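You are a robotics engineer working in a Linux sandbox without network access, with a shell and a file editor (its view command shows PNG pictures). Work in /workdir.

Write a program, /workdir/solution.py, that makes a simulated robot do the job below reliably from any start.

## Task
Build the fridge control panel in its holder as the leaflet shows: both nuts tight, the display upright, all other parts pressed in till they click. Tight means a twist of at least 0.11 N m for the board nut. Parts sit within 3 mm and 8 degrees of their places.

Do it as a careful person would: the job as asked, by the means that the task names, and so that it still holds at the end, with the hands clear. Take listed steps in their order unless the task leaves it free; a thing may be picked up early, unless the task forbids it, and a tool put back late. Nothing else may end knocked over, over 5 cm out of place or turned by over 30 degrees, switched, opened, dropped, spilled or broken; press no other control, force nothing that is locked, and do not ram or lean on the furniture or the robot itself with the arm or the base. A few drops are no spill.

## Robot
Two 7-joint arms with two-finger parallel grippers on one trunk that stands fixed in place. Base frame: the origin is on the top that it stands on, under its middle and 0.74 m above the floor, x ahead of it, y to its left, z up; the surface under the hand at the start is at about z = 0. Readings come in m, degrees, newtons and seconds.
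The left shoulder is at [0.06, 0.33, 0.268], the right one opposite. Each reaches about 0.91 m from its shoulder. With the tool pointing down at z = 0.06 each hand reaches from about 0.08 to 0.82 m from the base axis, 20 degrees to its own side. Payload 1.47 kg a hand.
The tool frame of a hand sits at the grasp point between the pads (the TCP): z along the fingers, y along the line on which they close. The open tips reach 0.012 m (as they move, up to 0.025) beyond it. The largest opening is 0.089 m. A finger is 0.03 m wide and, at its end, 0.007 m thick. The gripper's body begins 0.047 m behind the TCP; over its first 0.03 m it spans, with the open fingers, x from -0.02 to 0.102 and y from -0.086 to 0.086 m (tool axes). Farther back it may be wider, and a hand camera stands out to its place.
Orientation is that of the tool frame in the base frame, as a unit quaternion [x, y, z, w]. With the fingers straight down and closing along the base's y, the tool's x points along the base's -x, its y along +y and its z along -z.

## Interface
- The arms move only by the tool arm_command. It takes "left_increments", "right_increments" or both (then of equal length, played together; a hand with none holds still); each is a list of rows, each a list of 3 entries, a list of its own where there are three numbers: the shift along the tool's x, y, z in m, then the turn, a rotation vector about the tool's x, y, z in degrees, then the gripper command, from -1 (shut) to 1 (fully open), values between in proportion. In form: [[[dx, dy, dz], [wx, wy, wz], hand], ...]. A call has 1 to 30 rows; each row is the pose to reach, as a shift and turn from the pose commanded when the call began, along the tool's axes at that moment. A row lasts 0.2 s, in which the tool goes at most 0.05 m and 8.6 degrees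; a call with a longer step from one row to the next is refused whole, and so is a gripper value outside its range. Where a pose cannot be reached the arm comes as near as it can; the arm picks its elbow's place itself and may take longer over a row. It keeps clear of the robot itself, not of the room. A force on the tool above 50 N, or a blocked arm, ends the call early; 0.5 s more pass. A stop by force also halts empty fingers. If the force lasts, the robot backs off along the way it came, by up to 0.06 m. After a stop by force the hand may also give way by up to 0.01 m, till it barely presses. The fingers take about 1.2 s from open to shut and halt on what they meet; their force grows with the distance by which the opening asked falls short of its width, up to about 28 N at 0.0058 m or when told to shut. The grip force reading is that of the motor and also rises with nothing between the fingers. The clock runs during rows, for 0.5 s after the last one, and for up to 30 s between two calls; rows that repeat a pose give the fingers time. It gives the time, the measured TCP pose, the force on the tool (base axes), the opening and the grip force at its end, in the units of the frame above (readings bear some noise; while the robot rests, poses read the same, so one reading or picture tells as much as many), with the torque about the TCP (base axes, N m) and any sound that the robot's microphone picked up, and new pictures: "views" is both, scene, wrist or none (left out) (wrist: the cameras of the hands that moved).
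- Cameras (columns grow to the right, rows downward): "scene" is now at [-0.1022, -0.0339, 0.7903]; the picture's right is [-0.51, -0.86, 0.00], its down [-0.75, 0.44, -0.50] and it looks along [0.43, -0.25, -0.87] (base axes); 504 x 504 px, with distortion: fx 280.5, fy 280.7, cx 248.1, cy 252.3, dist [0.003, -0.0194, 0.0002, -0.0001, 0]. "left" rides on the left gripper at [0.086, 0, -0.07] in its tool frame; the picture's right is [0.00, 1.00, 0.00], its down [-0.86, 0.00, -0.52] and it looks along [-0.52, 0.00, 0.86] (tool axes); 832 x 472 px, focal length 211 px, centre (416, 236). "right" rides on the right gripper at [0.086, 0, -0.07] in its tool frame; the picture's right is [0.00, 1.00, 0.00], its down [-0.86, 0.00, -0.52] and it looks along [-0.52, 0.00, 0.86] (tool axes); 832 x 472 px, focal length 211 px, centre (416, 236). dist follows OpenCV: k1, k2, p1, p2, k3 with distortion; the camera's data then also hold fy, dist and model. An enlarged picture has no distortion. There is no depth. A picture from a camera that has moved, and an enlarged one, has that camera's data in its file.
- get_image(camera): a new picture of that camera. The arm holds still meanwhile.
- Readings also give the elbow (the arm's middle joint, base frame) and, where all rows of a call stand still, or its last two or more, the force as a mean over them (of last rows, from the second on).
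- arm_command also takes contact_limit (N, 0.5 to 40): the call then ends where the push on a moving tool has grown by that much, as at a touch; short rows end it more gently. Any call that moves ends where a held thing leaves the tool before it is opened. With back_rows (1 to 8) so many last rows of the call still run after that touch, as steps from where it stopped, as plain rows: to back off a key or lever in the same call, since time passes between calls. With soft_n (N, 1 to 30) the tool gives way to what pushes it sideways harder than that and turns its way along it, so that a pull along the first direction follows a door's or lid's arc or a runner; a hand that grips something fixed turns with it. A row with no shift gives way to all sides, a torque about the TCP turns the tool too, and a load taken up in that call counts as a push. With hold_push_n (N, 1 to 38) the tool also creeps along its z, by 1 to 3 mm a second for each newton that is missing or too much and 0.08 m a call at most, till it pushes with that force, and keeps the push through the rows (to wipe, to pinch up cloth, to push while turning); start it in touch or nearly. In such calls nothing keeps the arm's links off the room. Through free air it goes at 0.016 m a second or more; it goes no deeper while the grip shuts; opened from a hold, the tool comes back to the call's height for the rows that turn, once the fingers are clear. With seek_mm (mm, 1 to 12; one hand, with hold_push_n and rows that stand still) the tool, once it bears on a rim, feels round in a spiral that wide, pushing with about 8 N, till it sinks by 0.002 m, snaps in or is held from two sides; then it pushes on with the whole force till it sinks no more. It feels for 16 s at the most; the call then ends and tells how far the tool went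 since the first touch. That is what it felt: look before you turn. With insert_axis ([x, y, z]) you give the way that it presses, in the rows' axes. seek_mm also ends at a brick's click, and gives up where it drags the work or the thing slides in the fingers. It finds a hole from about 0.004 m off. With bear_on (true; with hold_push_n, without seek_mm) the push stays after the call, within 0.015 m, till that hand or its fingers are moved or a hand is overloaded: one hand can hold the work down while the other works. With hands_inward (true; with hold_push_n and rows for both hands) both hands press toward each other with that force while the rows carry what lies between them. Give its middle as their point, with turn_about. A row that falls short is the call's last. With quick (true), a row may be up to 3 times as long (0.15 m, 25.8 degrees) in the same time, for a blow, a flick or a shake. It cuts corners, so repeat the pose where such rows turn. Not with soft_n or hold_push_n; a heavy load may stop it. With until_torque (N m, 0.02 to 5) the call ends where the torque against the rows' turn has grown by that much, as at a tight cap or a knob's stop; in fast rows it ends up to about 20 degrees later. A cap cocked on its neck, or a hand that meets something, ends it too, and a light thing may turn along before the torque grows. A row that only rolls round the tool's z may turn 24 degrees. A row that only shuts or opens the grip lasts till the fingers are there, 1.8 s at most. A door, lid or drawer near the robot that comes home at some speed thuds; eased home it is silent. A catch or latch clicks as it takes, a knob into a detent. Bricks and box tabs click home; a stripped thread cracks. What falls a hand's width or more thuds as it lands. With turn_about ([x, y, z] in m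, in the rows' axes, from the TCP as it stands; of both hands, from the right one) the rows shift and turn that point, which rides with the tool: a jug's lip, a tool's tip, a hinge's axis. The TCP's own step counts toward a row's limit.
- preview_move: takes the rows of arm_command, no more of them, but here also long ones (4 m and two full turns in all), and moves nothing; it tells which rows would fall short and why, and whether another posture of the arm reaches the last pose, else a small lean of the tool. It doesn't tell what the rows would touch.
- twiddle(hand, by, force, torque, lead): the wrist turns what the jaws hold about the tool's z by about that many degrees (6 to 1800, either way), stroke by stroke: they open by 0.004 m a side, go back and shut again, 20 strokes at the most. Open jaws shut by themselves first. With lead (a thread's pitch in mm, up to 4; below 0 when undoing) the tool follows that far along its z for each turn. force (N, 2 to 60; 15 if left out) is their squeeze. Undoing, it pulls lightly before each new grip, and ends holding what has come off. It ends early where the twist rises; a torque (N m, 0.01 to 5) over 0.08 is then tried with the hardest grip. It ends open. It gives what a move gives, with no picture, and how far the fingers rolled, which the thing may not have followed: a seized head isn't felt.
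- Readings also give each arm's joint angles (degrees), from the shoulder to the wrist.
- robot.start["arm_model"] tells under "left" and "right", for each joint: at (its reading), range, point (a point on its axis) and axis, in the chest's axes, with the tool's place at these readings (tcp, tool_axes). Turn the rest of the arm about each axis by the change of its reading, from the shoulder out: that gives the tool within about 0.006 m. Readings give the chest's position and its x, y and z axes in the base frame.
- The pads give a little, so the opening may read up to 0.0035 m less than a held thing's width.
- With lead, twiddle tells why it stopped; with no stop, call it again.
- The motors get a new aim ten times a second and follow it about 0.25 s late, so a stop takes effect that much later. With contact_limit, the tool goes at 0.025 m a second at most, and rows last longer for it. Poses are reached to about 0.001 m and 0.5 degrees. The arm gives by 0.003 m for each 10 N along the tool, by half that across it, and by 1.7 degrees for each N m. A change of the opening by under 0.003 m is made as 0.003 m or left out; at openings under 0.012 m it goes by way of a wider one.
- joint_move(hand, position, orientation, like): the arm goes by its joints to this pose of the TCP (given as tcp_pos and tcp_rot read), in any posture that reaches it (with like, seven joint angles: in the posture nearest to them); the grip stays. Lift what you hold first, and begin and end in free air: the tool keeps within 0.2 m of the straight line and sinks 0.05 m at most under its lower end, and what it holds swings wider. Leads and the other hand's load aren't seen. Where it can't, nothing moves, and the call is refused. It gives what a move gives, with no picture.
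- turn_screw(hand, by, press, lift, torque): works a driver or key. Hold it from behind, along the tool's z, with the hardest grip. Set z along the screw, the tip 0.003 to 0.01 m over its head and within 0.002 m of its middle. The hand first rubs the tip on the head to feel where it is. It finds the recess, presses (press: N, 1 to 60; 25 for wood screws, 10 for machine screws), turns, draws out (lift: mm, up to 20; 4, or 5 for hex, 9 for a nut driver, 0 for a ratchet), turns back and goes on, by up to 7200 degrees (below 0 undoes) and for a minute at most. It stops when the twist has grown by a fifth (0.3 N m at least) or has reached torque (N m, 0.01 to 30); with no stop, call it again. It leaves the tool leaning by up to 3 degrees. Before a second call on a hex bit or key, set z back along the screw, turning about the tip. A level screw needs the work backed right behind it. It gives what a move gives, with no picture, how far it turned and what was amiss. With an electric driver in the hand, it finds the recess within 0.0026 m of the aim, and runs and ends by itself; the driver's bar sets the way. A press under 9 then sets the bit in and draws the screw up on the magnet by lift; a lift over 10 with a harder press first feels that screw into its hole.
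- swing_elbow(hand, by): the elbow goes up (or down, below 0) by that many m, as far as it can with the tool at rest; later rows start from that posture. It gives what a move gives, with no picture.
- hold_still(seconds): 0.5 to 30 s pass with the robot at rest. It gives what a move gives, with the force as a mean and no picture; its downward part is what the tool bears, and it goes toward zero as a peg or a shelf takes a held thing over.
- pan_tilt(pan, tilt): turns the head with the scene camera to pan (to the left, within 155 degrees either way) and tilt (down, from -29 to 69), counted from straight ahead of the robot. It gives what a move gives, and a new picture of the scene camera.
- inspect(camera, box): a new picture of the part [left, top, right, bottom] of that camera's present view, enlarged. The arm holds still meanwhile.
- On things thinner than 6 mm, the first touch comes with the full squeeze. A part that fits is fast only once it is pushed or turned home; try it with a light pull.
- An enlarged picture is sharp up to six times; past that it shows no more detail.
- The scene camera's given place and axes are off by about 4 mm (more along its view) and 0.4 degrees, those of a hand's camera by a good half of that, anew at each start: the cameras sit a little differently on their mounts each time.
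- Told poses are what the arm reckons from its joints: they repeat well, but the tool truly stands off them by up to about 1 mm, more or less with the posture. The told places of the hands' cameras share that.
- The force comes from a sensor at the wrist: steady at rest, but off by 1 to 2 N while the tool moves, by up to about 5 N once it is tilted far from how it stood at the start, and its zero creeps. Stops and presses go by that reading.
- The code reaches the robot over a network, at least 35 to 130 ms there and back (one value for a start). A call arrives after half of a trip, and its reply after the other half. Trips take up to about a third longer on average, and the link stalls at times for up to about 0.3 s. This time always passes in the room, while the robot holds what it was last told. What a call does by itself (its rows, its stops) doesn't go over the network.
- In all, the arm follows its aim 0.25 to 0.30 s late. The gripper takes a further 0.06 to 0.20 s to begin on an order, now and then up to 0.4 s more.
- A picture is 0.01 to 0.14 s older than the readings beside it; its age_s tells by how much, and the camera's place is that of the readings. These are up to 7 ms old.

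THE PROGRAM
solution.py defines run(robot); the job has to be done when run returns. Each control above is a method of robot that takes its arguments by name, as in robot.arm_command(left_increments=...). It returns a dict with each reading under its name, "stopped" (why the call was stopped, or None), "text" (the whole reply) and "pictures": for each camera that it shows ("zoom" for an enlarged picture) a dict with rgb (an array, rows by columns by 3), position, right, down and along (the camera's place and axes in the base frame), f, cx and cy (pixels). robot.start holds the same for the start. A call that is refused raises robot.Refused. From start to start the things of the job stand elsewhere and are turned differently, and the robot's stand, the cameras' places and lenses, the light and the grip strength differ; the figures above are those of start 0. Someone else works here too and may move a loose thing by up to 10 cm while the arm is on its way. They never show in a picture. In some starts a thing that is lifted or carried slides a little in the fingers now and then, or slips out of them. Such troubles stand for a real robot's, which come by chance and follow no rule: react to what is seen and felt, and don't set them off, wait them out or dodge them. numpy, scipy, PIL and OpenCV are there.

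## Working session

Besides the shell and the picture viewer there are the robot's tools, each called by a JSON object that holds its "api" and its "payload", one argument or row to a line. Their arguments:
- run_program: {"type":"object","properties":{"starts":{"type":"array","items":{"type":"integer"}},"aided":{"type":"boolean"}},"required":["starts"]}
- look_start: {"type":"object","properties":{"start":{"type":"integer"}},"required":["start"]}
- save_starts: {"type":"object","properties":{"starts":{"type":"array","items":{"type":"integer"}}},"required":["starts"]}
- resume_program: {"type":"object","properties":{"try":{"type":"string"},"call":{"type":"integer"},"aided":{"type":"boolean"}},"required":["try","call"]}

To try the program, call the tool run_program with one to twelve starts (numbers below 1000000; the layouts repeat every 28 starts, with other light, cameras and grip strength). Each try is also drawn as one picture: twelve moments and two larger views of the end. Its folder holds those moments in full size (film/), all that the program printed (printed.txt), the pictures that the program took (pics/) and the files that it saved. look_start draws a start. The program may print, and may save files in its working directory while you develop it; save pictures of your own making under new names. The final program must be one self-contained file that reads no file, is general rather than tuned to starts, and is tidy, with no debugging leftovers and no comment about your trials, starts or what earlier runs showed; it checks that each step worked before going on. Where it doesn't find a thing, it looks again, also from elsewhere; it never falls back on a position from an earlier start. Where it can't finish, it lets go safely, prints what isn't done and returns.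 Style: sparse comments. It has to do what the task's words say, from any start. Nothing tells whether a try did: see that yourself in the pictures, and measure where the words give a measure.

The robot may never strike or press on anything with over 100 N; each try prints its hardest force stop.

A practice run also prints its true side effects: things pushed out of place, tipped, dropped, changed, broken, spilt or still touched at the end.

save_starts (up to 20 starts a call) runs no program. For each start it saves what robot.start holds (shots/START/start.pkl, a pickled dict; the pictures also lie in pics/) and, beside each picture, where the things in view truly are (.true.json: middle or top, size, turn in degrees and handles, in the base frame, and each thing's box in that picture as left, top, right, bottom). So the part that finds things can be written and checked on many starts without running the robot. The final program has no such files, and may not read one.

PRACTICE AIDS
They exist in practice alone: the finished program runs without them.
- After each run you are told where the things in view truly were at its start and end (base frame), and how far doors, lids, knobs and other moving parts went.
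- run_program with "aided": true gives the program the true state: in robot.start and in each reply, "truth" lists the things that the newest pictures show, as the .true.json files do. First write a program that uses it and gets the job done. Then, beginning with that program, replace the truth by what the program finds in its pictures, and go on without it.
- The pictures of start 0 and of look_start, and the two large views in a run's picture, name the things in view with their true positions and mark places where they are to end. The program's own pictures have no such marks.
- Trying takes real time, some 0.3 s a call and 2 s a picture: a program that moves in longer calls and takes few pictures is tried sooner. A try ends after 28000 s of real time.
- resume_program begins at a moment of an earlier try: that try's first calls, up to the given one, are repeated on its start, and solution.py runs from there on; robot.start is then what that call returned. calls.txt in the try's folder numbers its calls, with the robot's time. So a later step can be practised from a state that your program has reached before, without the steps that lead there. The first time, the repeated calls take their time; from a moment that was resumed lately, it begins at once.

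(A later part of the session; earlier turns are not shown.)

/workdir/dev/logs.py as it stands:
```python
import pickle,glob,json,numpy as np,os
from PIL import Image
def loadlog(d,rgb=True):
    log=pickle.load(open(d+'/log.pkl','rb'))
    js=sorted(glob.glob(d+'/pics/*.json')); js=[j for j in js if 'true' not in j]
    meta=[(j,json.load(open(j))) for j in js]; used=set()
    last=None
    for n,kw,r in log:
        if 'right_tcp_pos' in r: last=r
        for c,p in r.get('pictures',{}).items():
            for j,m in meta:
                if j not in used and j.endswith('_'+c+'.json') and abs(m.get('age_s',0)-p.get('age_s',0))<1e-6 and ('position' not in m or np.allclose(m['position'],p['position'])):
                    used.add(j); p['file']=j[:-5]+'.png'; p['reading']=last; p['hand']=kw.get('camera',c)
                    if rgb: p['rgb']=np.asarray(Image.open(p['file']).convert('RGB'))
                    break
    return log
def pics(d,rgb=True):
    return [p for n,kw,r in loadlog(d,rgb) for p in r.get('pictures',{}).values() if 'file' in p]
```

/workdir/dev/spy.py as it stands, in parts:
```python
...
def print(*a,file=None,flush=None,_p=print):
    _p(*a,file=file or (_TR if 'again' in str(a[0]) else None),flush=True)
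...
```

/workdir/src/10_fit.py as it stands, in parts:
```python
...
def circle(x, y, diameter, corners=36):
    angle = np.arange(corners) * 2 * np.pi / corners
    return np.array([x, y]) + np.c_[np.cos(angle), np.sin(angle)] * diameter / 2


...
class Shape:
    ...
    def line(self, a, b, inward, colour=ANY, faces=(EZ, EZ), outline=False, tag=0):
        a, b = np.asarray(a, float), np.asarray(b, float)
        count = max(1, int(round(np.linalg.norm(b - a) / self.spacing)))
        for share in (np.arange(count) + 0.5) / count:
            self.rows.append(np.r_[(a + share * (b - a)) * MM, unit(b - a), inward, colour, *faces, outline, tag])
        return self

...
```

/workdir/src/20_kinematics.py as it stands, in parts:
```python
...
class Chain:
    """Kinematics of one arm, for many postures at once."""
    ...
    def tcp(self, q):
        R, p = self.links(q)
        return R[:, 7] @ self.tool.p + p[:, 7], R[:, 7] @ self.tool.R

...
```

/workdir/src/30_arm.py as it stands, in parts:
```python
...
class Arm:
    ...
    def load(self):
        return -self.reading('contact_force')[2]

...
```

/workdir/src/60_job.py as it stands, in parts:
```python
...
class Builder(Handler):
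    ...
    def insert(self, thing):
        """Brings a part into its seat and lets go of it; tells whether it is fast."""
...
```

View /tmp/s.png

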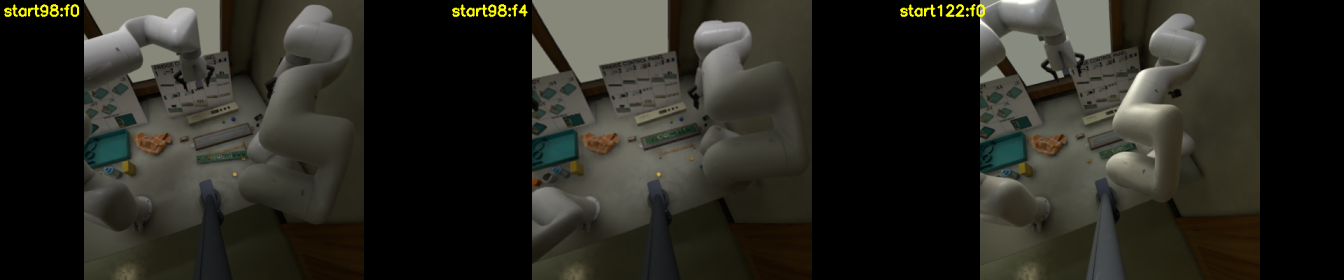

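```bash
cd /workdir && cat > /tmp/a.py <<'E'
import sys; sys.path.insert(0,'dev')
from common import *
for d,a,b in (('031_start101',68,104),('031_start117',472,492),('031_start134',578,585)):
    L=loadlog('runs/'+d,False); print(d)
    for k in range(a,b):
        n,kw,r=L[k]
        if n=='joint_move': print(k,'REF' if 'refused' in r else 'ok ',np.round(kw['position'],2),np.round(kw['like']).astype(int))
E
python /tmp/a.py; cat src/25_space.py
```

```text
031_start101
72 ok  [ 0.36 -0.2   0.13] [  -6  -24   13  164 -113  -12 -140]
73 REF [ 0.42 -0.29  0.15] [   0  -27    6  167  -56   14 -112]
74 ok  [ 0.36 -0.2   0.15] [ -16  -27   23  159 -125  -19 -125]
75 REF [ 0.43 -0.21  0.21] [  -6  -35   20  163  -86    3 -117]
76 ok  [ 0.36 -0.2   0.15] [  -8  -25   18  157 -136  -16 -112]
77 ok  [ 0.35 -0.22  0.13] [   5  -39    7  175 -111    2  -95]
78 REF [ 0.39 -0.3   0.14] [  5 -34   4 172 -56  21 -89]
79 ok  [ 0.36 -0.22  0.17] [ -10  -46   19  169 -119  -12  -84]
80 ok  [ 0.35 -0.22  0.19] [ -23  -52   30  164 -126  -26  -73]
81 REF [ 0.43 -0.23  0.25] [-13 -45  20 166 -85  -3 -76]
82 ok  [ 0.34 -0.24  0.31] [ -30  -71   20  158 -130  -41  -42]
83 REF [ 0.43 -0.24  0.37] [-18 -57  13 162 -87 -13 -55]
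84 ok  [ 0.33 -0.26  0.39] [ -22  -76    6  156 -133  -36  -21]
85 REF [ 0.42 -0.28  0.44] [-13 -62   4 160 -89  -8 -42]
86 ok  [ 0.33 -0.27  0.38] [ -21  -87    0  169 -125  -30  -14]
87 REF [ 0.41 -0.3   0.4 ] [-12 -68   0 169 -83  -6 -38]
88 ok  [ 0.33 -0.27  0.52] [ -24  -70    3  138 -136  -39    3]
89 ok  [ 0.44 -0.28  0.52] [-15 -56   2 149 -90 -13 -27]
90 REF [ 0.48 -0.35  0.33] [ -4 -43   1 159 -45  14 -56]
91 ok  [ 0.44 -0.28  0.58] [ -30  -51    9  129 -116  -27    7]
92 REF [ 0.51 -0.31  0.52] [-27 -45  16 142 -69  -4 -29]
93 ok  [ 0.41 -0.29  0.48] [ -28  -69   13  152 -113  -16   15]
94 REF [ 0.46 -0.33  0.43] [-26 -57  19 158 -66   3 -25]
95 ok  [ 0.41 -0.29  0.48] [ -26  -68   13  150 -122  -14   24]
96 REF [ 0.4  -0.27  0.55] [-14 -71  13 153 -82   5 -14]
97 ok  [ 0.46 -0.21  0.41] [-32 -57  29 149 -98 -16  22]
98 REF [ 0.49 -0.27  0.38] [-28 -51  30 156 -62   0 -17]
99 ok  [ 0.46 -0.21  0.41] [ -28  -55   28  146 -110  -13   33]
100 ok  [ 0.45 -0.21  0.43] [-18 -60  27 155 -78   0   4]
101 ok  [ 0.42 -0.23  0.39] [ -7 -64  26 164 -50  14 -23]
102 ok  [ 0.41 -0.32  0.23] [-13 -49  28 166 -13  29 -62]
103 ok  [ 0.32 -0.3   0.09] [ -19  -33   30  169   24   44 -101]
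031_start117
475 ok  [ 0.39 -0.45  0.15] [  25  -31  -29  165   99  -18 -120]
476 REF [ 0.44 -0.25  0.17] [ 25 -28 -14 164  49  11 -92]
477 ok  [ 0.39 -0.45  0.15] [  16  -29  -21  163  107  -14 -128]
478 REF [ 0.43 -0.33  0.19] [  13  -36  -13  169   65   11 -108]
479 ok  [ 0.39 -0.45  0.17] [  22  -31  -28  157  122  -20 -146]
480 REF [ 0.48 -0.36  0.28] [  21  -40  -24  159   80    6 -118]
481 ok  [ 0.37 -0.39  0.17] [  26  -51  -30  169  118  -15 -162]
482 REF [ 0.44 -0.31  0.23] [  27  -43  -20  169   75    2 -125]
483 ok  [ 0.37 -0.39  0.18] [  24  -51  -29  169  120  -14 -164]
484 REF [ 0.42 -0.36  0.28] [  15  -59  -22  171   87    7 -136]
485 ok  [ 0.44 -0.27  0.32] [  31  -50  -11  161  106   -6 -139]
486 REF [ 0.43 -0.19  0.26] [  29  -39  -11  163   66   16 -104]
487 ok  [ 0.43 -0.27  0.32] [  21  -54   -7  166   94    7 -133]
488 ok  [ 0.41 -0.26  0.28] [  10  -57   -2  173   77   21 -121]
489 ok  [ 0.35 -0.22  0.15] [ 12 -41  -1 171  33  36 -99]
490 ok  [ 0.32 -0.2   0.1 ] [ 26 -24   0 164   0  40 -64]
031_start134
580 ok  [ 0.41 -0.28  0.13] [ -33  -20   25  160 -107  -15  139]
581 REF [ 0.48 -0.36  0.15] [-27 -16  23 157 -50  12 142]
582 ok  [ 0.41 -0.29  0.12] [ -15  -23   16  165 -101    3  168]
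583 ok  [ 0.44 -0.36  0.13] [-16 -18  17 160 -46  21 155]
584 ok  [ 0.4  -0.33  0.09] [-21 -12  21 154   7  38 144]


@dataclass
class Block:
    """A box to keep clear of."""
    pose: Pose
    half: np.ndarray

    @staticmethod
    def between(low, high, frame=Pose()):
        return Block(frame @ Pose(np.add(low, high) / 2), np.subtract(high, low) / 2)

    def balls(self, radius):
        counts = np.ceil(self.half / radius).astype(int)
        axes = [np.linspace(-1, 1, n + (n > 1)) * max(h - radius, 0) for h, n in zip(self.half, counts)]
        centres = self.pose(list(itertools.product(*axes)))
        return np.c_[centres, np.full(len(centres), radius)]


def block_gaps(balls, blocks):
    """For each ball, its gap to the nearest block."""
    flat = balls.reshape(-1, 4)
    low, high = flat[:, :3].min(0), flat[:, :3].max(0)
    gaps = np.full(len(flat), 0.2)
    for block in blocks:
        extent = np.abs(block.pose.R) @ block.half + 0.12
        if (block.pose.p + extent > low).all() and (block.pose.p - extent < high).all():
            beyond = np.abs((flat[:, :3] - block.pose.p) @ block.pose.R) - block.half
            outside = np.maximum(beyond, 0)
            distance = np.sqrt(np.einsum('ij,ij->i', outside, outside))
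            inside = distance == 0
            distance[inside] = beyond[inside].max(1)
            gaps = np.minimum(gaps, distance - flat[:, 3])
    return gaps.reshape(balls.shape[:-1])


def ball_gaps(a, b):
    products = a[..., :3] @ np.swapaxes(b[..., :3], -1, -2)
    squares = (a[..., :3] ** 2).sum(-1)[..., None] + (b[..., :3] ** 2).sum(-1)[..., None, :] - 2 * products
    return (np.sqrt(np.maximum(squares, 0)) - a[..., 3:] - b[..., None, :, 3]).min((-1, -2))


class Space:
    """The free space of one arm with a given hand opening and load."""
    WEIGHTS = np.array([1, 1, 0.8, 0.8, 0.5, 0.5, 0.2])

    def __init__(self, chain, room, things, other, opening, load=None, air=0.0):
        self.chain, self.room, self.things, self.other, self.air = chain, room, things, other, air
        self.hand = hand_balls(opening) if load is None else np.vstack([hand_balls(opening), load])
        self.barred = []  # postures on ways that the robot has refused, and how far to keep from them
        self.margin = np.where(np.arange(len(self.hand)) < BODY, 0.006, 0.0025)

    def hand_at(self, position, rotation):
        centres = np.einsum('kij,nj->kni', rotation, self.hand[:, :3]) + position[:, None]
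        return np.concatenate([centres, np.broadcast_to(self.hand[:, 3:], (*centres.shape[:2], 1))], 2)

    def hand_clearance(self, position, rotation):
        hand = self.hand_at(position, rotation)
        return (block_gaps(hand, self.room + self.things) - self.margin).min(1) - self.air

    def arm_clearance(self, q):
        arm, hand, link = self.chain.balls(q), self.hand_at(*self.chain.tcp(q)), self.chain.link
        body = hand[:, :BODY]
        return np.min([block_gaps(arm[:, link >= 2], self.room).min(1) - 0.014 - 0.008 * np.minimum(q[:, 2] ** 2, 3),
                       ball_gaps(np.concatenate([arm, body], 1), self.other) - 0.022,
                       ball_gaps(hand, self.other) - 0.004 - self.air,
                       ball_gaps(hand, arm[:, link <= 3]) - 0.004 - self.air,
                       ball_gaps(body, arm[:, link <= 3]) - 0.022,
                       ball_gaps(hand, FEET) - 0.004,
                       ball_gaps(body, FEET) - 0.02,
                       ball_gaps(arm[:, link >= 5], arm[:, link <= 2]) - 0.022,
                       ball_gaps(arm[:, link == 4], arm[:, link <= 1]) - 0.008,
                       ball_gaps(body, arm[:, link == 4]) - 0.008], 0)

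    def clearance(self, q):
        gaps = [0.1 * (self.distance(q, posture) - radius) for posture, radius in self.barred]
        return np.min([self.arm_clearance(q), self.hand_clearance(*self.chain.tcp(q)), *gaps], 0)

    def strain(self, q):
        """How awkward postures are: near things, near joint limits, or with the elbow far out."""
        slack = np.minimum(q - self.chain.limits[0], self.chain.limits[1] - q)
        return ((np.maximum(0.03 - self.arm_clearance(q), 0) / 0.02) ** 2
                + (np.maximum(0.3 - slack, 0) ** 2).sum(1) * 6 + 0.1 * np.sin(q[:, 4]) ** 2 + 0.08 * q[:, 2] ** 2)

    def eased(self, q, position, rotation, steps=(0.12,)):
        """Postures for the tool poses near q, with the elbow swung to where it has more room."""
        q, miss, free = self.chain.reach(q, position, rotation)
        for step in steps:
            tries = np.clip(q + np.array([0, step, -step])[:, None, None] * free, *self.chain.limits).reshape(-1, 7)
            tries, miss, free = self.chain.reach(tries, np.tile(position, (3, 1)), np.tile(rotation, (3, 1, 1)), 2)
            best = (self.strain(tries) + 2000 * miss).reshape(3, -1).argmin(0) * len(q) + np.arange(len(q))
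            q, miss, free = tries[best], miss[best], free[best]
        return q, miss < 0.3 * MM

    def postures(self, poses, near):
        """Sound postures for the tool poses, and the index of the pose that each one reaches."""
        chain, none = self.chain, (np.zeros((0, 7)), np.zeros(0, int))
        position, rotation = np.array([pose.p for pose in poses]), np.array([pose.R for pose in poses])
        index = np.flatnonzero(self.hand_clearance(position, rotation) > 0) if poses else []
        if not len(index):
            return none
        seeds = [(out, lean, -out, 2.3, roll, pitch, 0)
                 for out, lean in ((0, 0), (-1, 0.4), (1, 0.4), (-1, -0.5), (1, -0.5))
                 for roll, pitch in ((0, 0.7), (2.6, -0.5), (-2.6, -0.5))]
        q, index = np.tile(np.vstack([seeds, near]), (len(index), 1)), np.repeat(index, len(seeds) + 1)
        position, rotation = position[index], rotation[index]
        offset = position - chain.shoulder
        q[:, 0] += np.arctan2(offset[:, 1], offset[:, 0]) * chain.axes[0, 2]
        q[len(seeds)::len(seeds) + 1] = near
        for rounds in (0, 3, 3):
            q = chain.reach(q, position, rotation, rounds)[0]
            left = chain.tcp(q)[1].transpose(0, 2, 1) @ rotation
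            roll = np.arctan2(left[:, 1, 0] - left[:, 0, 1], left[:, 0, 0] + left[:, 1, 1])
            q[:, 6] = np.clip(wrap(q[:, 6] + roll * np.sign(chain.axes[6] @ chain.tool.R[:, 2])), *chain.limits[:, 6])
        q, miss, _ = chain.reach(q, position, rotation, 6)
        near_enough = miss < 0.01
        if not near_enough.any():
            return none
        q, reached = self.eased(q[near_enough], position[near_enough], rotation[near_enough], (0.3, 0.3, 0.15))
        sound = reached & (self.clearance(q) > 0)
        return q[sound], index[near_enough][sound]

    def can_roll(self, q, angle):
        """Whether the wrist can roll both ways by an angle."""
        free = np.abs(q[:, 6]) + angle < self.chain.limits[1, 6]
        for share in (-1, -0.6, 0.6, 1):
            free &= self.clearance(q + np.eye(7)[6] * angle * share) > 0
        return free

    def approaches(self, poses, height, near, roll=0.0):
        """Postures from which the hand can sink by height onto tool poses, their strain, and the poses' indices."""
        q, index = self.postures(poses, near)
        if not len(q):
            return q, np.zeros(0), index
        strain, sound = self.strain(q), self.can_roll(q, roll)
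        position, rotation = self.chain.tcp(q)
        for share in (1 / 3, 2 / 3, 1):
            before = q
            q, miss, _ = self.chain.reach(q, position + retreat(position, rotation) * height * share, rotation)
            sound &= (miss < 0.3 * MM) & (self.clearance(q) > 0) & (np.abs(q - before)[:, :3].max(1) < 2.5 * height)
        return q[sound], np.maximum(strain, self.strain(q))[sound], index[sound]

    def distance(self, a, b):
        return np.linalg.norm((a - b) * self.WEIGHTS, axis=-1)

    def passable(self, a, b, least=0.0):
        count = int(self.distance(a, b) / 0.025) + 2
        q = a + np.linspace(0, 1, count + 1)[1:, None] * (b - a)
        return all(self.clearance(part).min() >= least for part in (q[::-6], q))

    def waypoints(self, start, goal):
        """Postures with the hand on and above the straight line between two postures."""
        share, rise = (v.reshape(-1, 1) for v in np.meshgrid(np.linspace(0, 1, 5), (0, 0.02, 0.06, 0.14)))
        ends = self.chain.tcp(np.array([start, goal]))[0]
        q = start + share * (goal - start)
        q, reached = self.eased(q, ends[0] + share * (ends[1] - ends[0]) + rise * EZ, self.chain.tcp(q)[1], (0.2, 0.1))
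        return q[reached & (self.clearance(q) > 0)]

    def route(self, start, goal, generator):
        """Postures from start to goal with free straight joint moves between them, or None."""
        least = min(0.0, self.clearance(np.array([start, goal])).min() - 0.5 * MM)
        if self.passable(start, goal, least):
            return [goal]
        nodes = np.vstack([start, goal, self.waypoints(start, goal)])
        blocked, free = {(0, 1)}, set()
        for scatter in (0, 0.1, 0.2, 0.35, 0.5, 0.8):
            share = np.clip(generator.uniform(-0.2, 1.2, (200, 1)), 0, 1)
            fresh = start + share * (goal - start) + generator.normal(0, scatter, (200, 7))
            fresh = np.clip(fresh, *self.chain.limits)
            nodes = np.vstack([nodes, fresh[self.clearance(fresh) > 0.008][:60 if scatter else 0]])
            lengths = self.distance(nodes[:, None], nodes) + 0.15
            for _ in range(40):
                for i, j in blocked:
                    lengths[i, j] = lengths[j, i] = 0
                before = dijkstra(lengths ** 1.3, indices=1, return_predecessors=True)[1]
                if before[0] < 0:
                    break
                path = [0]
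                while path[-1] != 1:
                    path.append(before[path[-1]])
                for edge in zip(path, path[1:]):
                    if edge not in free and not self.passable(*nodes[list(edge)], least if min(edge) < 2 else 0.0):
                        blocked.add(edge)
                        break
                    free.add(edge)
                else:
                    return list(nodes[path[1:]])
        return None
```

```bash
cd /workdir && cat > /tmp/a.py <<'E'
import sys; sys.path.insert(0,'dev')
from common import *
rows=[]
for d in sorted(glob.glob('runs/03[01]_*')+glob.glob('runs/02[089]_*')):
    try: L=loadlog(d,False)
    except Exception: continue
    last=L[0][2]
    for k,(n,kw,r) in enumerate(L):
        if n=='joint_move' and kw['hand']=='right':
            rows.append((d[5:],k,np.array(last['right_joint angles']),np.array(kw['like']),last['right_opening'],last['right_gripper_force'],r.get('refused',''),np.array(r.get('right_joint angles',np.zeros(7))),r.get('time',0)-last['time']))
        if 'right_tcp_pos' in r: last=r
pickle.dump(rows,open('/tmp/jm.pkl','wb'))
print(len(rows),sum(bool(r[6]) for r in rows))
from collections import Counter
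print(Counter((r[6][:50],r[5]>10) for r in rows))
z=[r for r in rows if min(abs(r[2][4]),abs(r[3][4]))<100 and max(abs(r[2][4]),abs(r[3][4]))>60 and min(r[2][5],r[3][5])<8]
print(Counter((bool(r[6]),r[5]>10) for r in z))
for r in rows:
    if r[6] and not any(r is x for x in z): print(r[0],r[1],r[2].round(),r[3].round(),r[5])
E
python /tmp/a.py | head -40
```

```text
7926 262
Counter({('', False): 6168, ('', True): 1496, ('it found no way there; nothing moved', True): 141, ('it found no way there; nothing moved', False): 121})
Counter({(False, False): 418, (True, True): 137, (False, True): 53})
020_start63 45 [ 131.   38. -116.  157. -146.  -57.    9.] [ 150.   40. -106.  162. -155.  -48.  109.] 0.0
020_start63 47 [ 131.   38. -116.  157. -146.  -57.    9.] [ 101.   34.  -97.  158. -139.  -58.    6.] 0.0
020_start63 64 [   3.   -4.   -6.  152.   32.   80. -155.] [   8.    5.   25.  152.    4.   83. -164.] 0.1
020_start63 106 [  36.    8.   13.  147.   -7.   84. -156.] [  43.    6.   38.  157.  -19.   82. -154.] 0.0
020_start63 108 [  58.    6.    8.  152.  -12.   82. -156.] [  85.    5.   -3.  157.  -16.   81. -157.] 0.0
020_start63 109 [  58.    6.    8.  152.  -12.   82. -156.] [  84.    6.  -10.  155.  -13.   81. -158.] 0.0
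020_start63 124 [  25.    5.   24.  147.   -7.   88. -156.] [  43.    6.   38.  157.  -19.   82. -154.] 0.0
020_start63 126 [  54.    5.   12.  152.  -12.   84. -156.] [  85.    5.   -3.  157.  -16.   81. -157.] 0.1
020_start63 127 [  54.    5.   12.  152.  -12.   84. -156.] [  82.    5.   -8.  155.  -13.   82. -158.] 0.1
020_start63 145 [  29.    8.   19.  147.   -8.   84. -156.] [  43.    6.   38.  157.  -19.   82. -154.] 0.0
020_start63 147 [  55.    7.   10.  152.  -12.   82. -156.] [  85.    5.   -3.  157.  -16.   81. -157.] 0.0
020_start63 148 [  55.    7.   10.  152.  -12.   82. -156.] [  83.    6.   -8.  155.  -13.   81. -157.] 0.0
020_start63 164 [  39.    8.    9.  147.   -7.   84. -157.] [  43.    6.   38.  157.  -19.   82. -154.] 0.0
020_start63 166 [  59.    7.    6.  152.  -12.   82. -157.] [  85.    5.   -3.  157.  -16.   81. -157.] 0.1
020_start63 167 [  59.    7.    6.  152.  -12.   82. -157.] [  85.    6.  -10.  155.  -13.   81. -158.] 0.1
020_start63 182 [  39.    8.    9.  147.   -7.   84. -157.] [  43.    6.   38.  157.  -19.   82. -154.] 0.0
020_start63 184 [  60.    6.    6.  152.  -12.   82. -157.] [  85.    5.   -3.  157.  -16.   81. -157.] 0.1
020_start63 185 [  60.    6.    6.  152.  -12.   82. -157.] [  85.    6.  -11.  155.  -13.   81. -158.] 0.1
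020_start63 201 [  27.    5.   22.  147.   -7.   88. -157.] [  43.    6.   38.  157.  -19.   82. -154.] 0.1
020_start63 203 [  56.    5.    9.  152.  -12.   84. -157.] [  85.    5.   -3.  157.  -16.   81. -157.] 0.0
020_start63 204 [  56.    5.    9.  152.  -12.   84. -157.] [  83.    5.   -9.  155.  -13.   82. -158.] 0.0
020_start63 219 [  27.    5.   21.  147.   -7.   88. -157.] [  43.    6.   38.  157.  -19.   82. -154.] 0.0
020_start63 221 [  53.    5.   12.  152.  -12.   84. -157.] [  85.    5.   -3.  157.  -16.   81. -157.] 0.1
020_start63 222 [  53.    5.   12.  152.  -12.   84. -157.] [  82.    5.   -7.  155.  -13.   82. -158.] 0.1
020_start80 593 [ -6.   8.  18. 145. 161. -53.  -8.] [-13.  16.  10. 148. 163. -61.  -3.] 0.1
020_start80 598 [ -8. -28.  10. 165.  28.  42. -15.] [-13. -38.  -7. 171. -15.  81. -11.] 0.1
020_start80 600 [-32. -34.  21. 168.  18.  61. -21.] [-58. -40.  33. 170.   8.  80. -27.] 0.1
020_start80 608 [  66.   17.  -86.  140. -146.  -44.   88.] [  69.   34.  -90.  154. -167.  -55.  125.] 0.1
020_start80 624 [-43. -32.  37. 163.  12.  82.  73.] [-59. -41.  34. 170.   9.  80. -27.] 0.0
020_start80 626 [-22. -37.  14. 168.  -4.  83.  30.] [ -1. -43. -11. 174. -20.  83. -13.] 0.1
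020_start80 627 [-22. -37.  14. 168.  -4.  83.  30.] [-26. -45.  18. 175.  -4.  79. -29.] 0.1
020_start80 635 [  66.   30.  -89.  143. -159.  -55.  133.] [  69.   34.  -90.  154. -167.  -55.  125.] 0.1
020_start80 645 [ 14.  16.   7. 148. 138. -55.   6.] [  0.  14.   8. 152. 160. -59.  -4.] 0.0
020_start80 653 [ 102.   34. -103.  156.   21.   59.  138.] [ 117.   28. -117.  163.    2.   80.  150.] 0.1
020_start80 660 [ 17.  15.  -4. 151. 144. -59.   7.] [  3.  32.   9. 143. 159. -67.   3.] 0.1
020_start80 662 [  3.  24.  10. 148. 149. -64.   9.] [-10.  34.  24. 144. 154. -70.  11.] 0.0
020_start80 670 [  45.   48.  -60.  134. -151.  -79.  -56.] [  50.   56.  -60.  139. -165.  -69.  -51.] 0.1
```

```bash
cd /workdir && cat > /tmp/b.py <<'E'
import sys; sys.path.insert(0,'dev')
from common import *
rows=pickle.load(open('/tmp/jm.pkl','rb'))
ch=Chain(pickle.load(open('shots/0/start.pkl','rb')),'right')
F=[]
for r in rows:
    if r[5]<10: continue
    q=np.radians(r[2]+np.linspace(0,1,21)[:,None]*(r[3]-r[2])); p,R=ch.tcp(q)
    up=R[:,2,:]  # world z in the tool frame
    ang=lambda a,b:np.degrees(np.arccos(np.clip((a*b).sum(-1),-1,1)))
    tilt=ang(up,np.array([0,0,-1.]))
    F.append((bool(r[6]),tilt[0],tilt[-1],tilt.max(),ang(up[0],up[-1]),np.minimum(ang(up,up[0]),ang(up,up[-1])).max(),ang(up,up[0]).max(),(min(p[0,2],p[-1,2])-p[:,2].min())*1e3))
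F=np.array(F)
for i,n in enumerate(['tilt0','tilt1','tiltmax','endchange','dev from both','dev from start','sink'],1):
    print(n,'REF',np.percentile(F[F[:,0]>0,i],[0,5,25,50,75,95,100]).round(1),'OK',np.percentile(F[F[:,0]==0,i],[0,5,25,50,75,95,99,100]).round(1))
im=np.full((700,1400,3),255,np.uint8)
for f in F:
    col=(0,0,255) if f[0] else (0,150,0)
    cv2.circle(im,(int(20+f[1]*6),int(680-f[2]*6)),3,col,-1); cv2.circle(im,(int(720+f[4]*10),int(680-f[5]*20)),3,col,-1)
cv2.imwrite('/tmp/s.png',im)
E
python /tmp/b.py
```

```text
tilt0 REF [25.3 28.6 35.7 35.7 37.4 77.2 89.2] OK [  0.    0.1   0.2   0.4  20.3  52.5  80.4 100.1]
tilt1 REF [20.3 32.  41.8 42.  44.3 73.3 97. ] OK [  0.    0.    0.    0.   20.   45.   80.5 100.2]
tiltmax REF [32.  38.3 42.2 42.3 45.5 81.6 97.1] OK [  0.    0.1   0.3   1.1  24.8  57.9  83.  102.1]
endchange REF [ 1.1  6.5  7.7 18.4 23.3 46.3 64.3] OK [ 0.   0.   0.2  0.4  2.2 37.5 65.5 68.5]
dev from both REF [ 2.9  3.3  4.8 10.1 11.8 24.  33.2] OK [ 0.   0.   0.1  0.4  1.3 19.  32.6 34.4]
dev from start REF [ 3.7  6.7  7.9 18.4 23.3 46.3 64.3] OK [ 0.   0.1  0.2  0.6  2.4 37.5 65.5 68.5]
sink REF [ 0.   0.   0.   0.   0.   0.  11.7] OK [ 0.   0.   0.   0.   0.   1.3  4.3 13.1]
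```

```bash
cd /workdir && cat > /tmp/b.py <<'E'
import sys; sys.path.insert(0,'dev')
from common import *
rows=pickle.load(open('/tmp/jm.pkl','rb'))
ch=Chain(pickle.load(open('shots/0/start.pkl','rb')),'right')
seen=[]; F=[]
for r in rows:
    if r[5]<10: continue
    key=np.r_[r[2],r[3]]
    if any(np.abs(key-s).max()<6 for s in seen): continue
    seen.append(key)
    t=np.linspace(0,1,21); q=np.radians(r[2]+t[:,None]*(r[3]-r[2])); p,R=ch.tcp(q)
    tilt=np.degrees(np.arccos(-R[:,2,2]))
    if tilt.max()<28 and not r[6]: continue
    F.append((bool(r[6]),tilt[0],tilt[-1],r[2][4],r[3][4],r[2][5],r[3][5],r[2][3],r[3][3],r[4]*1e3,r[0],r[1]))
for ref in (1,0):
    G=sorted([f for f in F if f[0]==ref],key=lambda f:f[2]-f[1]); print(ref,len(G))
    print(' '.join(f'{f[1]:.0f}>{f[2]:.0f}' for f in G))
E
python /tmp/b.py
```

```text
1 65
87>55 82>52 58>32 69>47 37>20 89>73 37>22 45>32 45>32 45>32 66>53 44>32 87>78 45>36 49>44 49>44 77>72 87>83 35>32 34>32 81>79 36>34 39>38 77>77 34>34 35>35 35>35 43>45 38>42 27>32 49>54 39>45 36>42 36>42 36>42 36>42 36>42 36>42 35>41 29>36 36>45 67>76 87>97 36>45 29>39 27>38 25>36 28>39 30>42 30>42 34>46 34>47 45>58 34>47 27>42 57>73 38>54 36>52 35>51 30>48 51>68 27>45 27>46 49>70 39>61
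0 210
51>0 45>0 44>0 43>0 85>43 41>0 39>0 39>0 63>26 36>0 80>45 75>40 71>39 71>40 30>0 74>45 72>44 64>36 34>6 46>20 77>51 58>34 45>23 45>22 58>38 66>46 100>81 39>19 89>71 88>71 43>26 39>23 58>42 58>43 58>43 58>43 38>23 46>32 58>44 58>44 58>44 58>45 58>45 45>32 58>45 58>45 45>32 45>32 58>45 45>32 58>45 36>23 58>45 58>45 58>45 45>32 58>45 45>32 58>45 58>45 58>45 45>32 45>32 45>32 45>32 39>26 45>32 58>45 45>32 58>46 44>32 44>32 44>32 58>46 31>20 43>32 43>32 43>32 87>76 45>35 37>27 42>32 34>25 39>30 39>32 82>75 74>66 30>24 45>38 33>27 69>62 45>38 39>33 69>64 44>40 29>25 45>41 43>40 39>36 48>45 41>38 35>32 63>61 45>43 45>44 30>29 33>31 44>43 45>44 61>61 35>35 35>35 45>45 45>45 45>45 35>35 35>35 77>77 58>58 49>49 39>39 77>77 35>35 87>87 29>29 35>35 36>36 81>81 87>87 39>39 38>38 45>45 35>35 44>44 45>45 45>45 87>87 35>35 45>45 61>62 87>88 44>45 29>31 98>100 43>45 31>33 70>72 66>69 61>63 45>48 70>74 42>45 82>85 41>45 40>44 35>39 27>32 34>39 29>34 34>39 26>31 39>45 77>82 28>34 81>87 25>32 66>74 28>36 72>81 73>82 39>49 27>38 67>77 35>45 28>38 25>36 32>43 77>89 45>58 28>41 34>47 47>61 72>87 38>52 38>52 36>51 57>73 23>39 51>67 53>69 82>99 49>66 49>66 17>35 52>72 62>82 53>77 24>49 10>36 0>29 40>70 0>30 0>32 0>34 0>34 0>35 0>35 0>39 0>40 0>53
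```

```bash
cd /workdir && cat >> /tmp/b.py <<'E'
print()
im=np.full((800,1400,3),255,np.uint8)
for r in rows:
    if r[5]<10: continue
    s=np.sign(r[2][4]+r[3][4]); a,b=[(int(100+s*q[4]*7),int(400-q[5]*6)) for q in (r[2],r[3])]
    if abs(r[2][4]-r[3][4])<3 and not r[6]: continue
    cv2.arrowedLine(im,a,b,(0,0,255) if r[6] else (0,150,0),1,cv2.LINE_AA,tipLength=8/max(np.hypot(a[0]-b[0],a[1]-b[1]),8))
cv2.line(im,(0,400),(1400,400),(0,0,0)); cv2.line(im,(730,0),(730,800),(0,0,0))
cv2.imwrite('/tmp/s.png',im)
E
python /tmp/b.py >/dev/null
```

```text
(no output)
```

View /tmp/s.png

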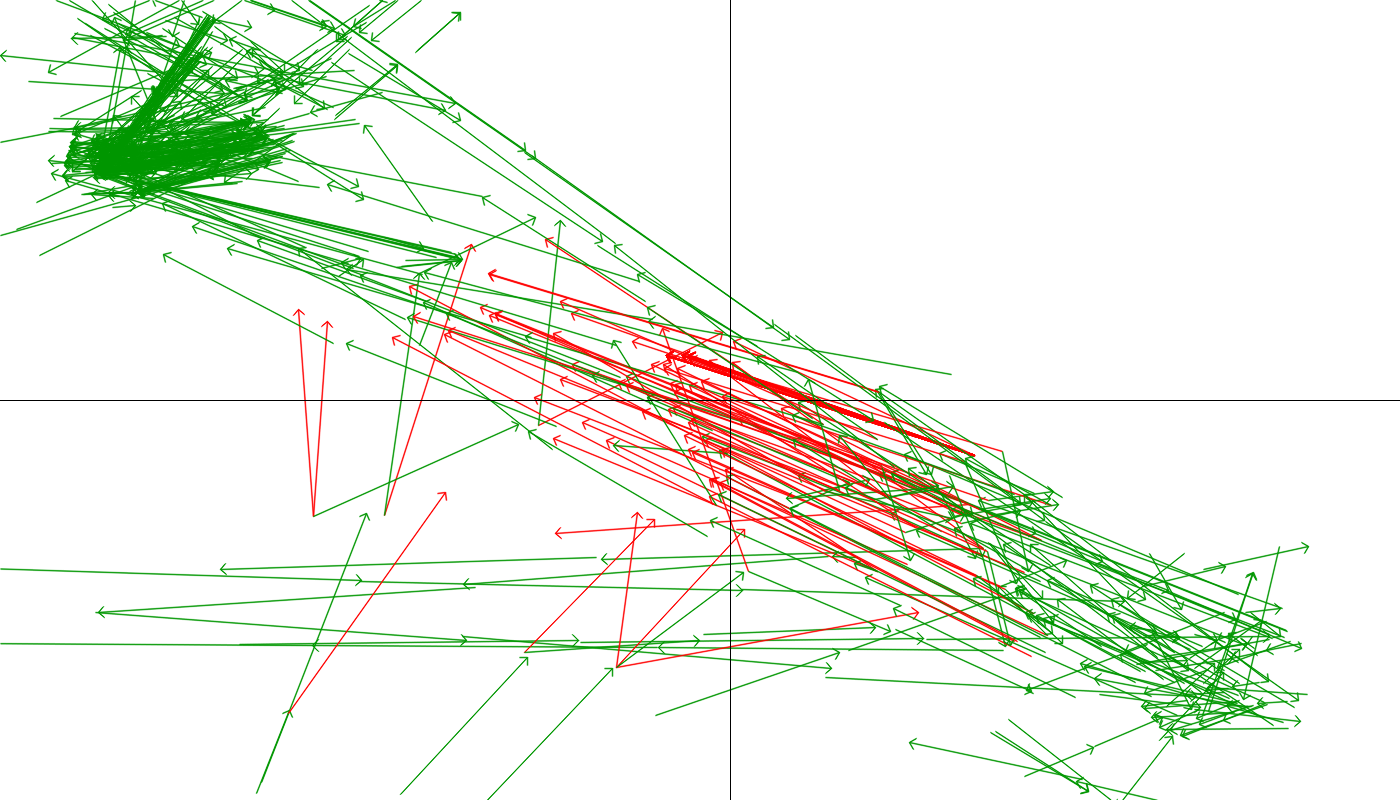

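```bash
cd /workdir && cat dev/ed.py; cat dev/h2.py | head -20; sed -n 1,150p src/10_fit.py | grep -n "def \|class "; sed -n '/def hides/,/^class View/p' src/10_fit.py
```

```text
def sub(f,a,b,n=1):
    f='/workdir/'+f; s=open(f).read(); assert s.count(a)>=1,(f,a); open(f,'w').write(s.replace(a,b) if n==0 else s.replace(a,b,n))
def between(f,a,b,new):
    f='/workdir/'+f; s=open(f).read(); i=s.index(a); j=s.index(b,i+1) if b else len(s); open(f,'w').write(s[:i]+new+s[j:])
from common import *
KINDS={k.name:k for k in (FUSE,DISPLAY,RELAY,BUZZER,NUT,*CAPS)}
def samples():
    for f in sorted(glob.glob('/tmp/h_?.pkl')):
        for d,k,name,nth,tool,true,png,cam,f_,centre,tint,opening,q in pickle.load(open(f,'rb')):
            tool,true,cam=Pose(*tool),Pose(*true),Pose(*cam)
            pic=dict(rgb=cv2.imdecode(png,1),position=cam.p,right=cam.R[:,0],down=cam.R[:,1],along=cam.R[:,2],f=f_,cx=centre[0]+.5,cy=centre[1]+.5)
            yield d,k,KINDS[name],nth,true,View(pic,np.zeros(6),tint,tool,[(hand_screen(opening),tool)])
def flat(view,kind,pose):
    return fit_pose([view], kind.shape, pose, FLAT, (0.003, 0.0005, 0.01 if kind.turns else 1e-6),[(5 * MM, 0.5 * MM), (0, 1), (0, 1)], Pose.flat(*pose.p, pose.yaw))
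def level(view,kind,pose,sz=0.003):
    return fit_pose([view], kind.shape, pose, LEVEL, (0.003, 0.0005, sz, 0.01 if kind.turns else 1e-6),[(5 * MM, 0.5 * MM), (0, 1), (5*MM,.7*MM), (0, 1)], Pose.flat(*pose.p, pose.yaw))
if __name__=='__main__':
    np.set_printoptions(precision=1,suppress=True,linewidth=200)
    res={}
    for d,k,kind,nth,true,view in samples():
        row=[]
        for fn,dz in ((flat,0),(level,0),(level,3.3),(flat,3.3)):
            p,f=fn(view,kind,true.shifted(EZ*dz*MM)); e=(p.p-true.p)@Pose.flat(0,0,0,view.tool.yaw).R*1e3
            row+=[e[0],e[2],f.score]
12:def rectangle(x, y, length, width):
16:def circle(x, y, diameter, corners=36):
21:def side_normals(polygon):
25:class Shape:
32:    def __init__(self, spacing=2.0):
37:    def line(self, a, b, inward, colour=ANY, faces=(EZ, EZ), outline=False, tag=0):
44:    def patch(self, polygon, z, colour=ANY, tag=0):
50:    def solid(self, polygon, low, high, bevel=0.0):
56:    def prism(self, polygon, low, high, colour=ANY, foot=True, creases=False, bevel=0.0, tag=0):
68:    def socket(self, inner, outer, low, high, tag=0):
76:    def add(self, other, pose=Pose()):
83:    def done(self):
89:    def hides(self, eye, points, slack=0.6 * MM):
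102:    def seen_from(self, eye):
112:class Balls:
115:    def __init__(self, balls):
118:    def hides(self, eye, points):
127:def camera_pose(picture):
132:class View:
135:    def __init__(self, picture, mount=np.zeros(6), tint=np.ones(3), tool=None, screens=()):
145:    def mounted(self, mount):
148:    def behind(self, screens):
    def hides(self, eye, points, slack=0.6 * MM):
        hidden = np.zeros(len(points), bool)
        rays = points - eye
        end = 1 - slack / np.linalg.norm(rays, axis=1)
        for normals, offsets in self.solids:
            rate = rays @ normals.T
            rate[np.abs(rate) < 1e-12] = 1e-12
            at = (offsets - 0.15 * MM - normals @ eye) / rate
            enter = np.where(rate < 0, at, 0).max(1)
            leave = np.where(rate > 0, at, 1).min(1)
            hidden |= enter < np.minimum(leave, end)
        return hidden

    def seen_from(self, eye):
        """Indices of the edge points in sight, and their colours."""
        rays = eye - self.points
        a, b = (rays * self.face_a).sum(1) > 0, (rays * self.face_b).sum(1) > 0
        index = np.flatnonzero((a != b) | (a & b & ~self.outline))
        index = index[~self.hides(eye, self.points[index])]
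        crease = (a & b & (self.face_a != self.face_b).any(1))[index]
        return index, np.where(crease[:, None], 0, self.colour[index])


class Balls:
    """Balls that hide what lies behind them."""

    def __init__(self, balls):
        self.balls = balls

    def hides(self, eye, points):
        length = np.linalg.norm(points - eye, axis=1)
        rays, hidden = (points - eye) / length[:, None], np.zeros(len(points), bool)
        for centre, radius in zip(self.balls[:, :3] - eye, self.balls[:, 3]):
            along = rays @ centre
            hidden |= (centre @ centre - along ** 2 < radius ** 2) & (along > 0) & (along < length)
        return hidden


def camera_pose(picture):
    axes = np.c_[picture['right'], picture['down'], picture['along']]
    return Pose(picture['position'], Rotation.from_matrix(axes).as_matrix())


class View:
```

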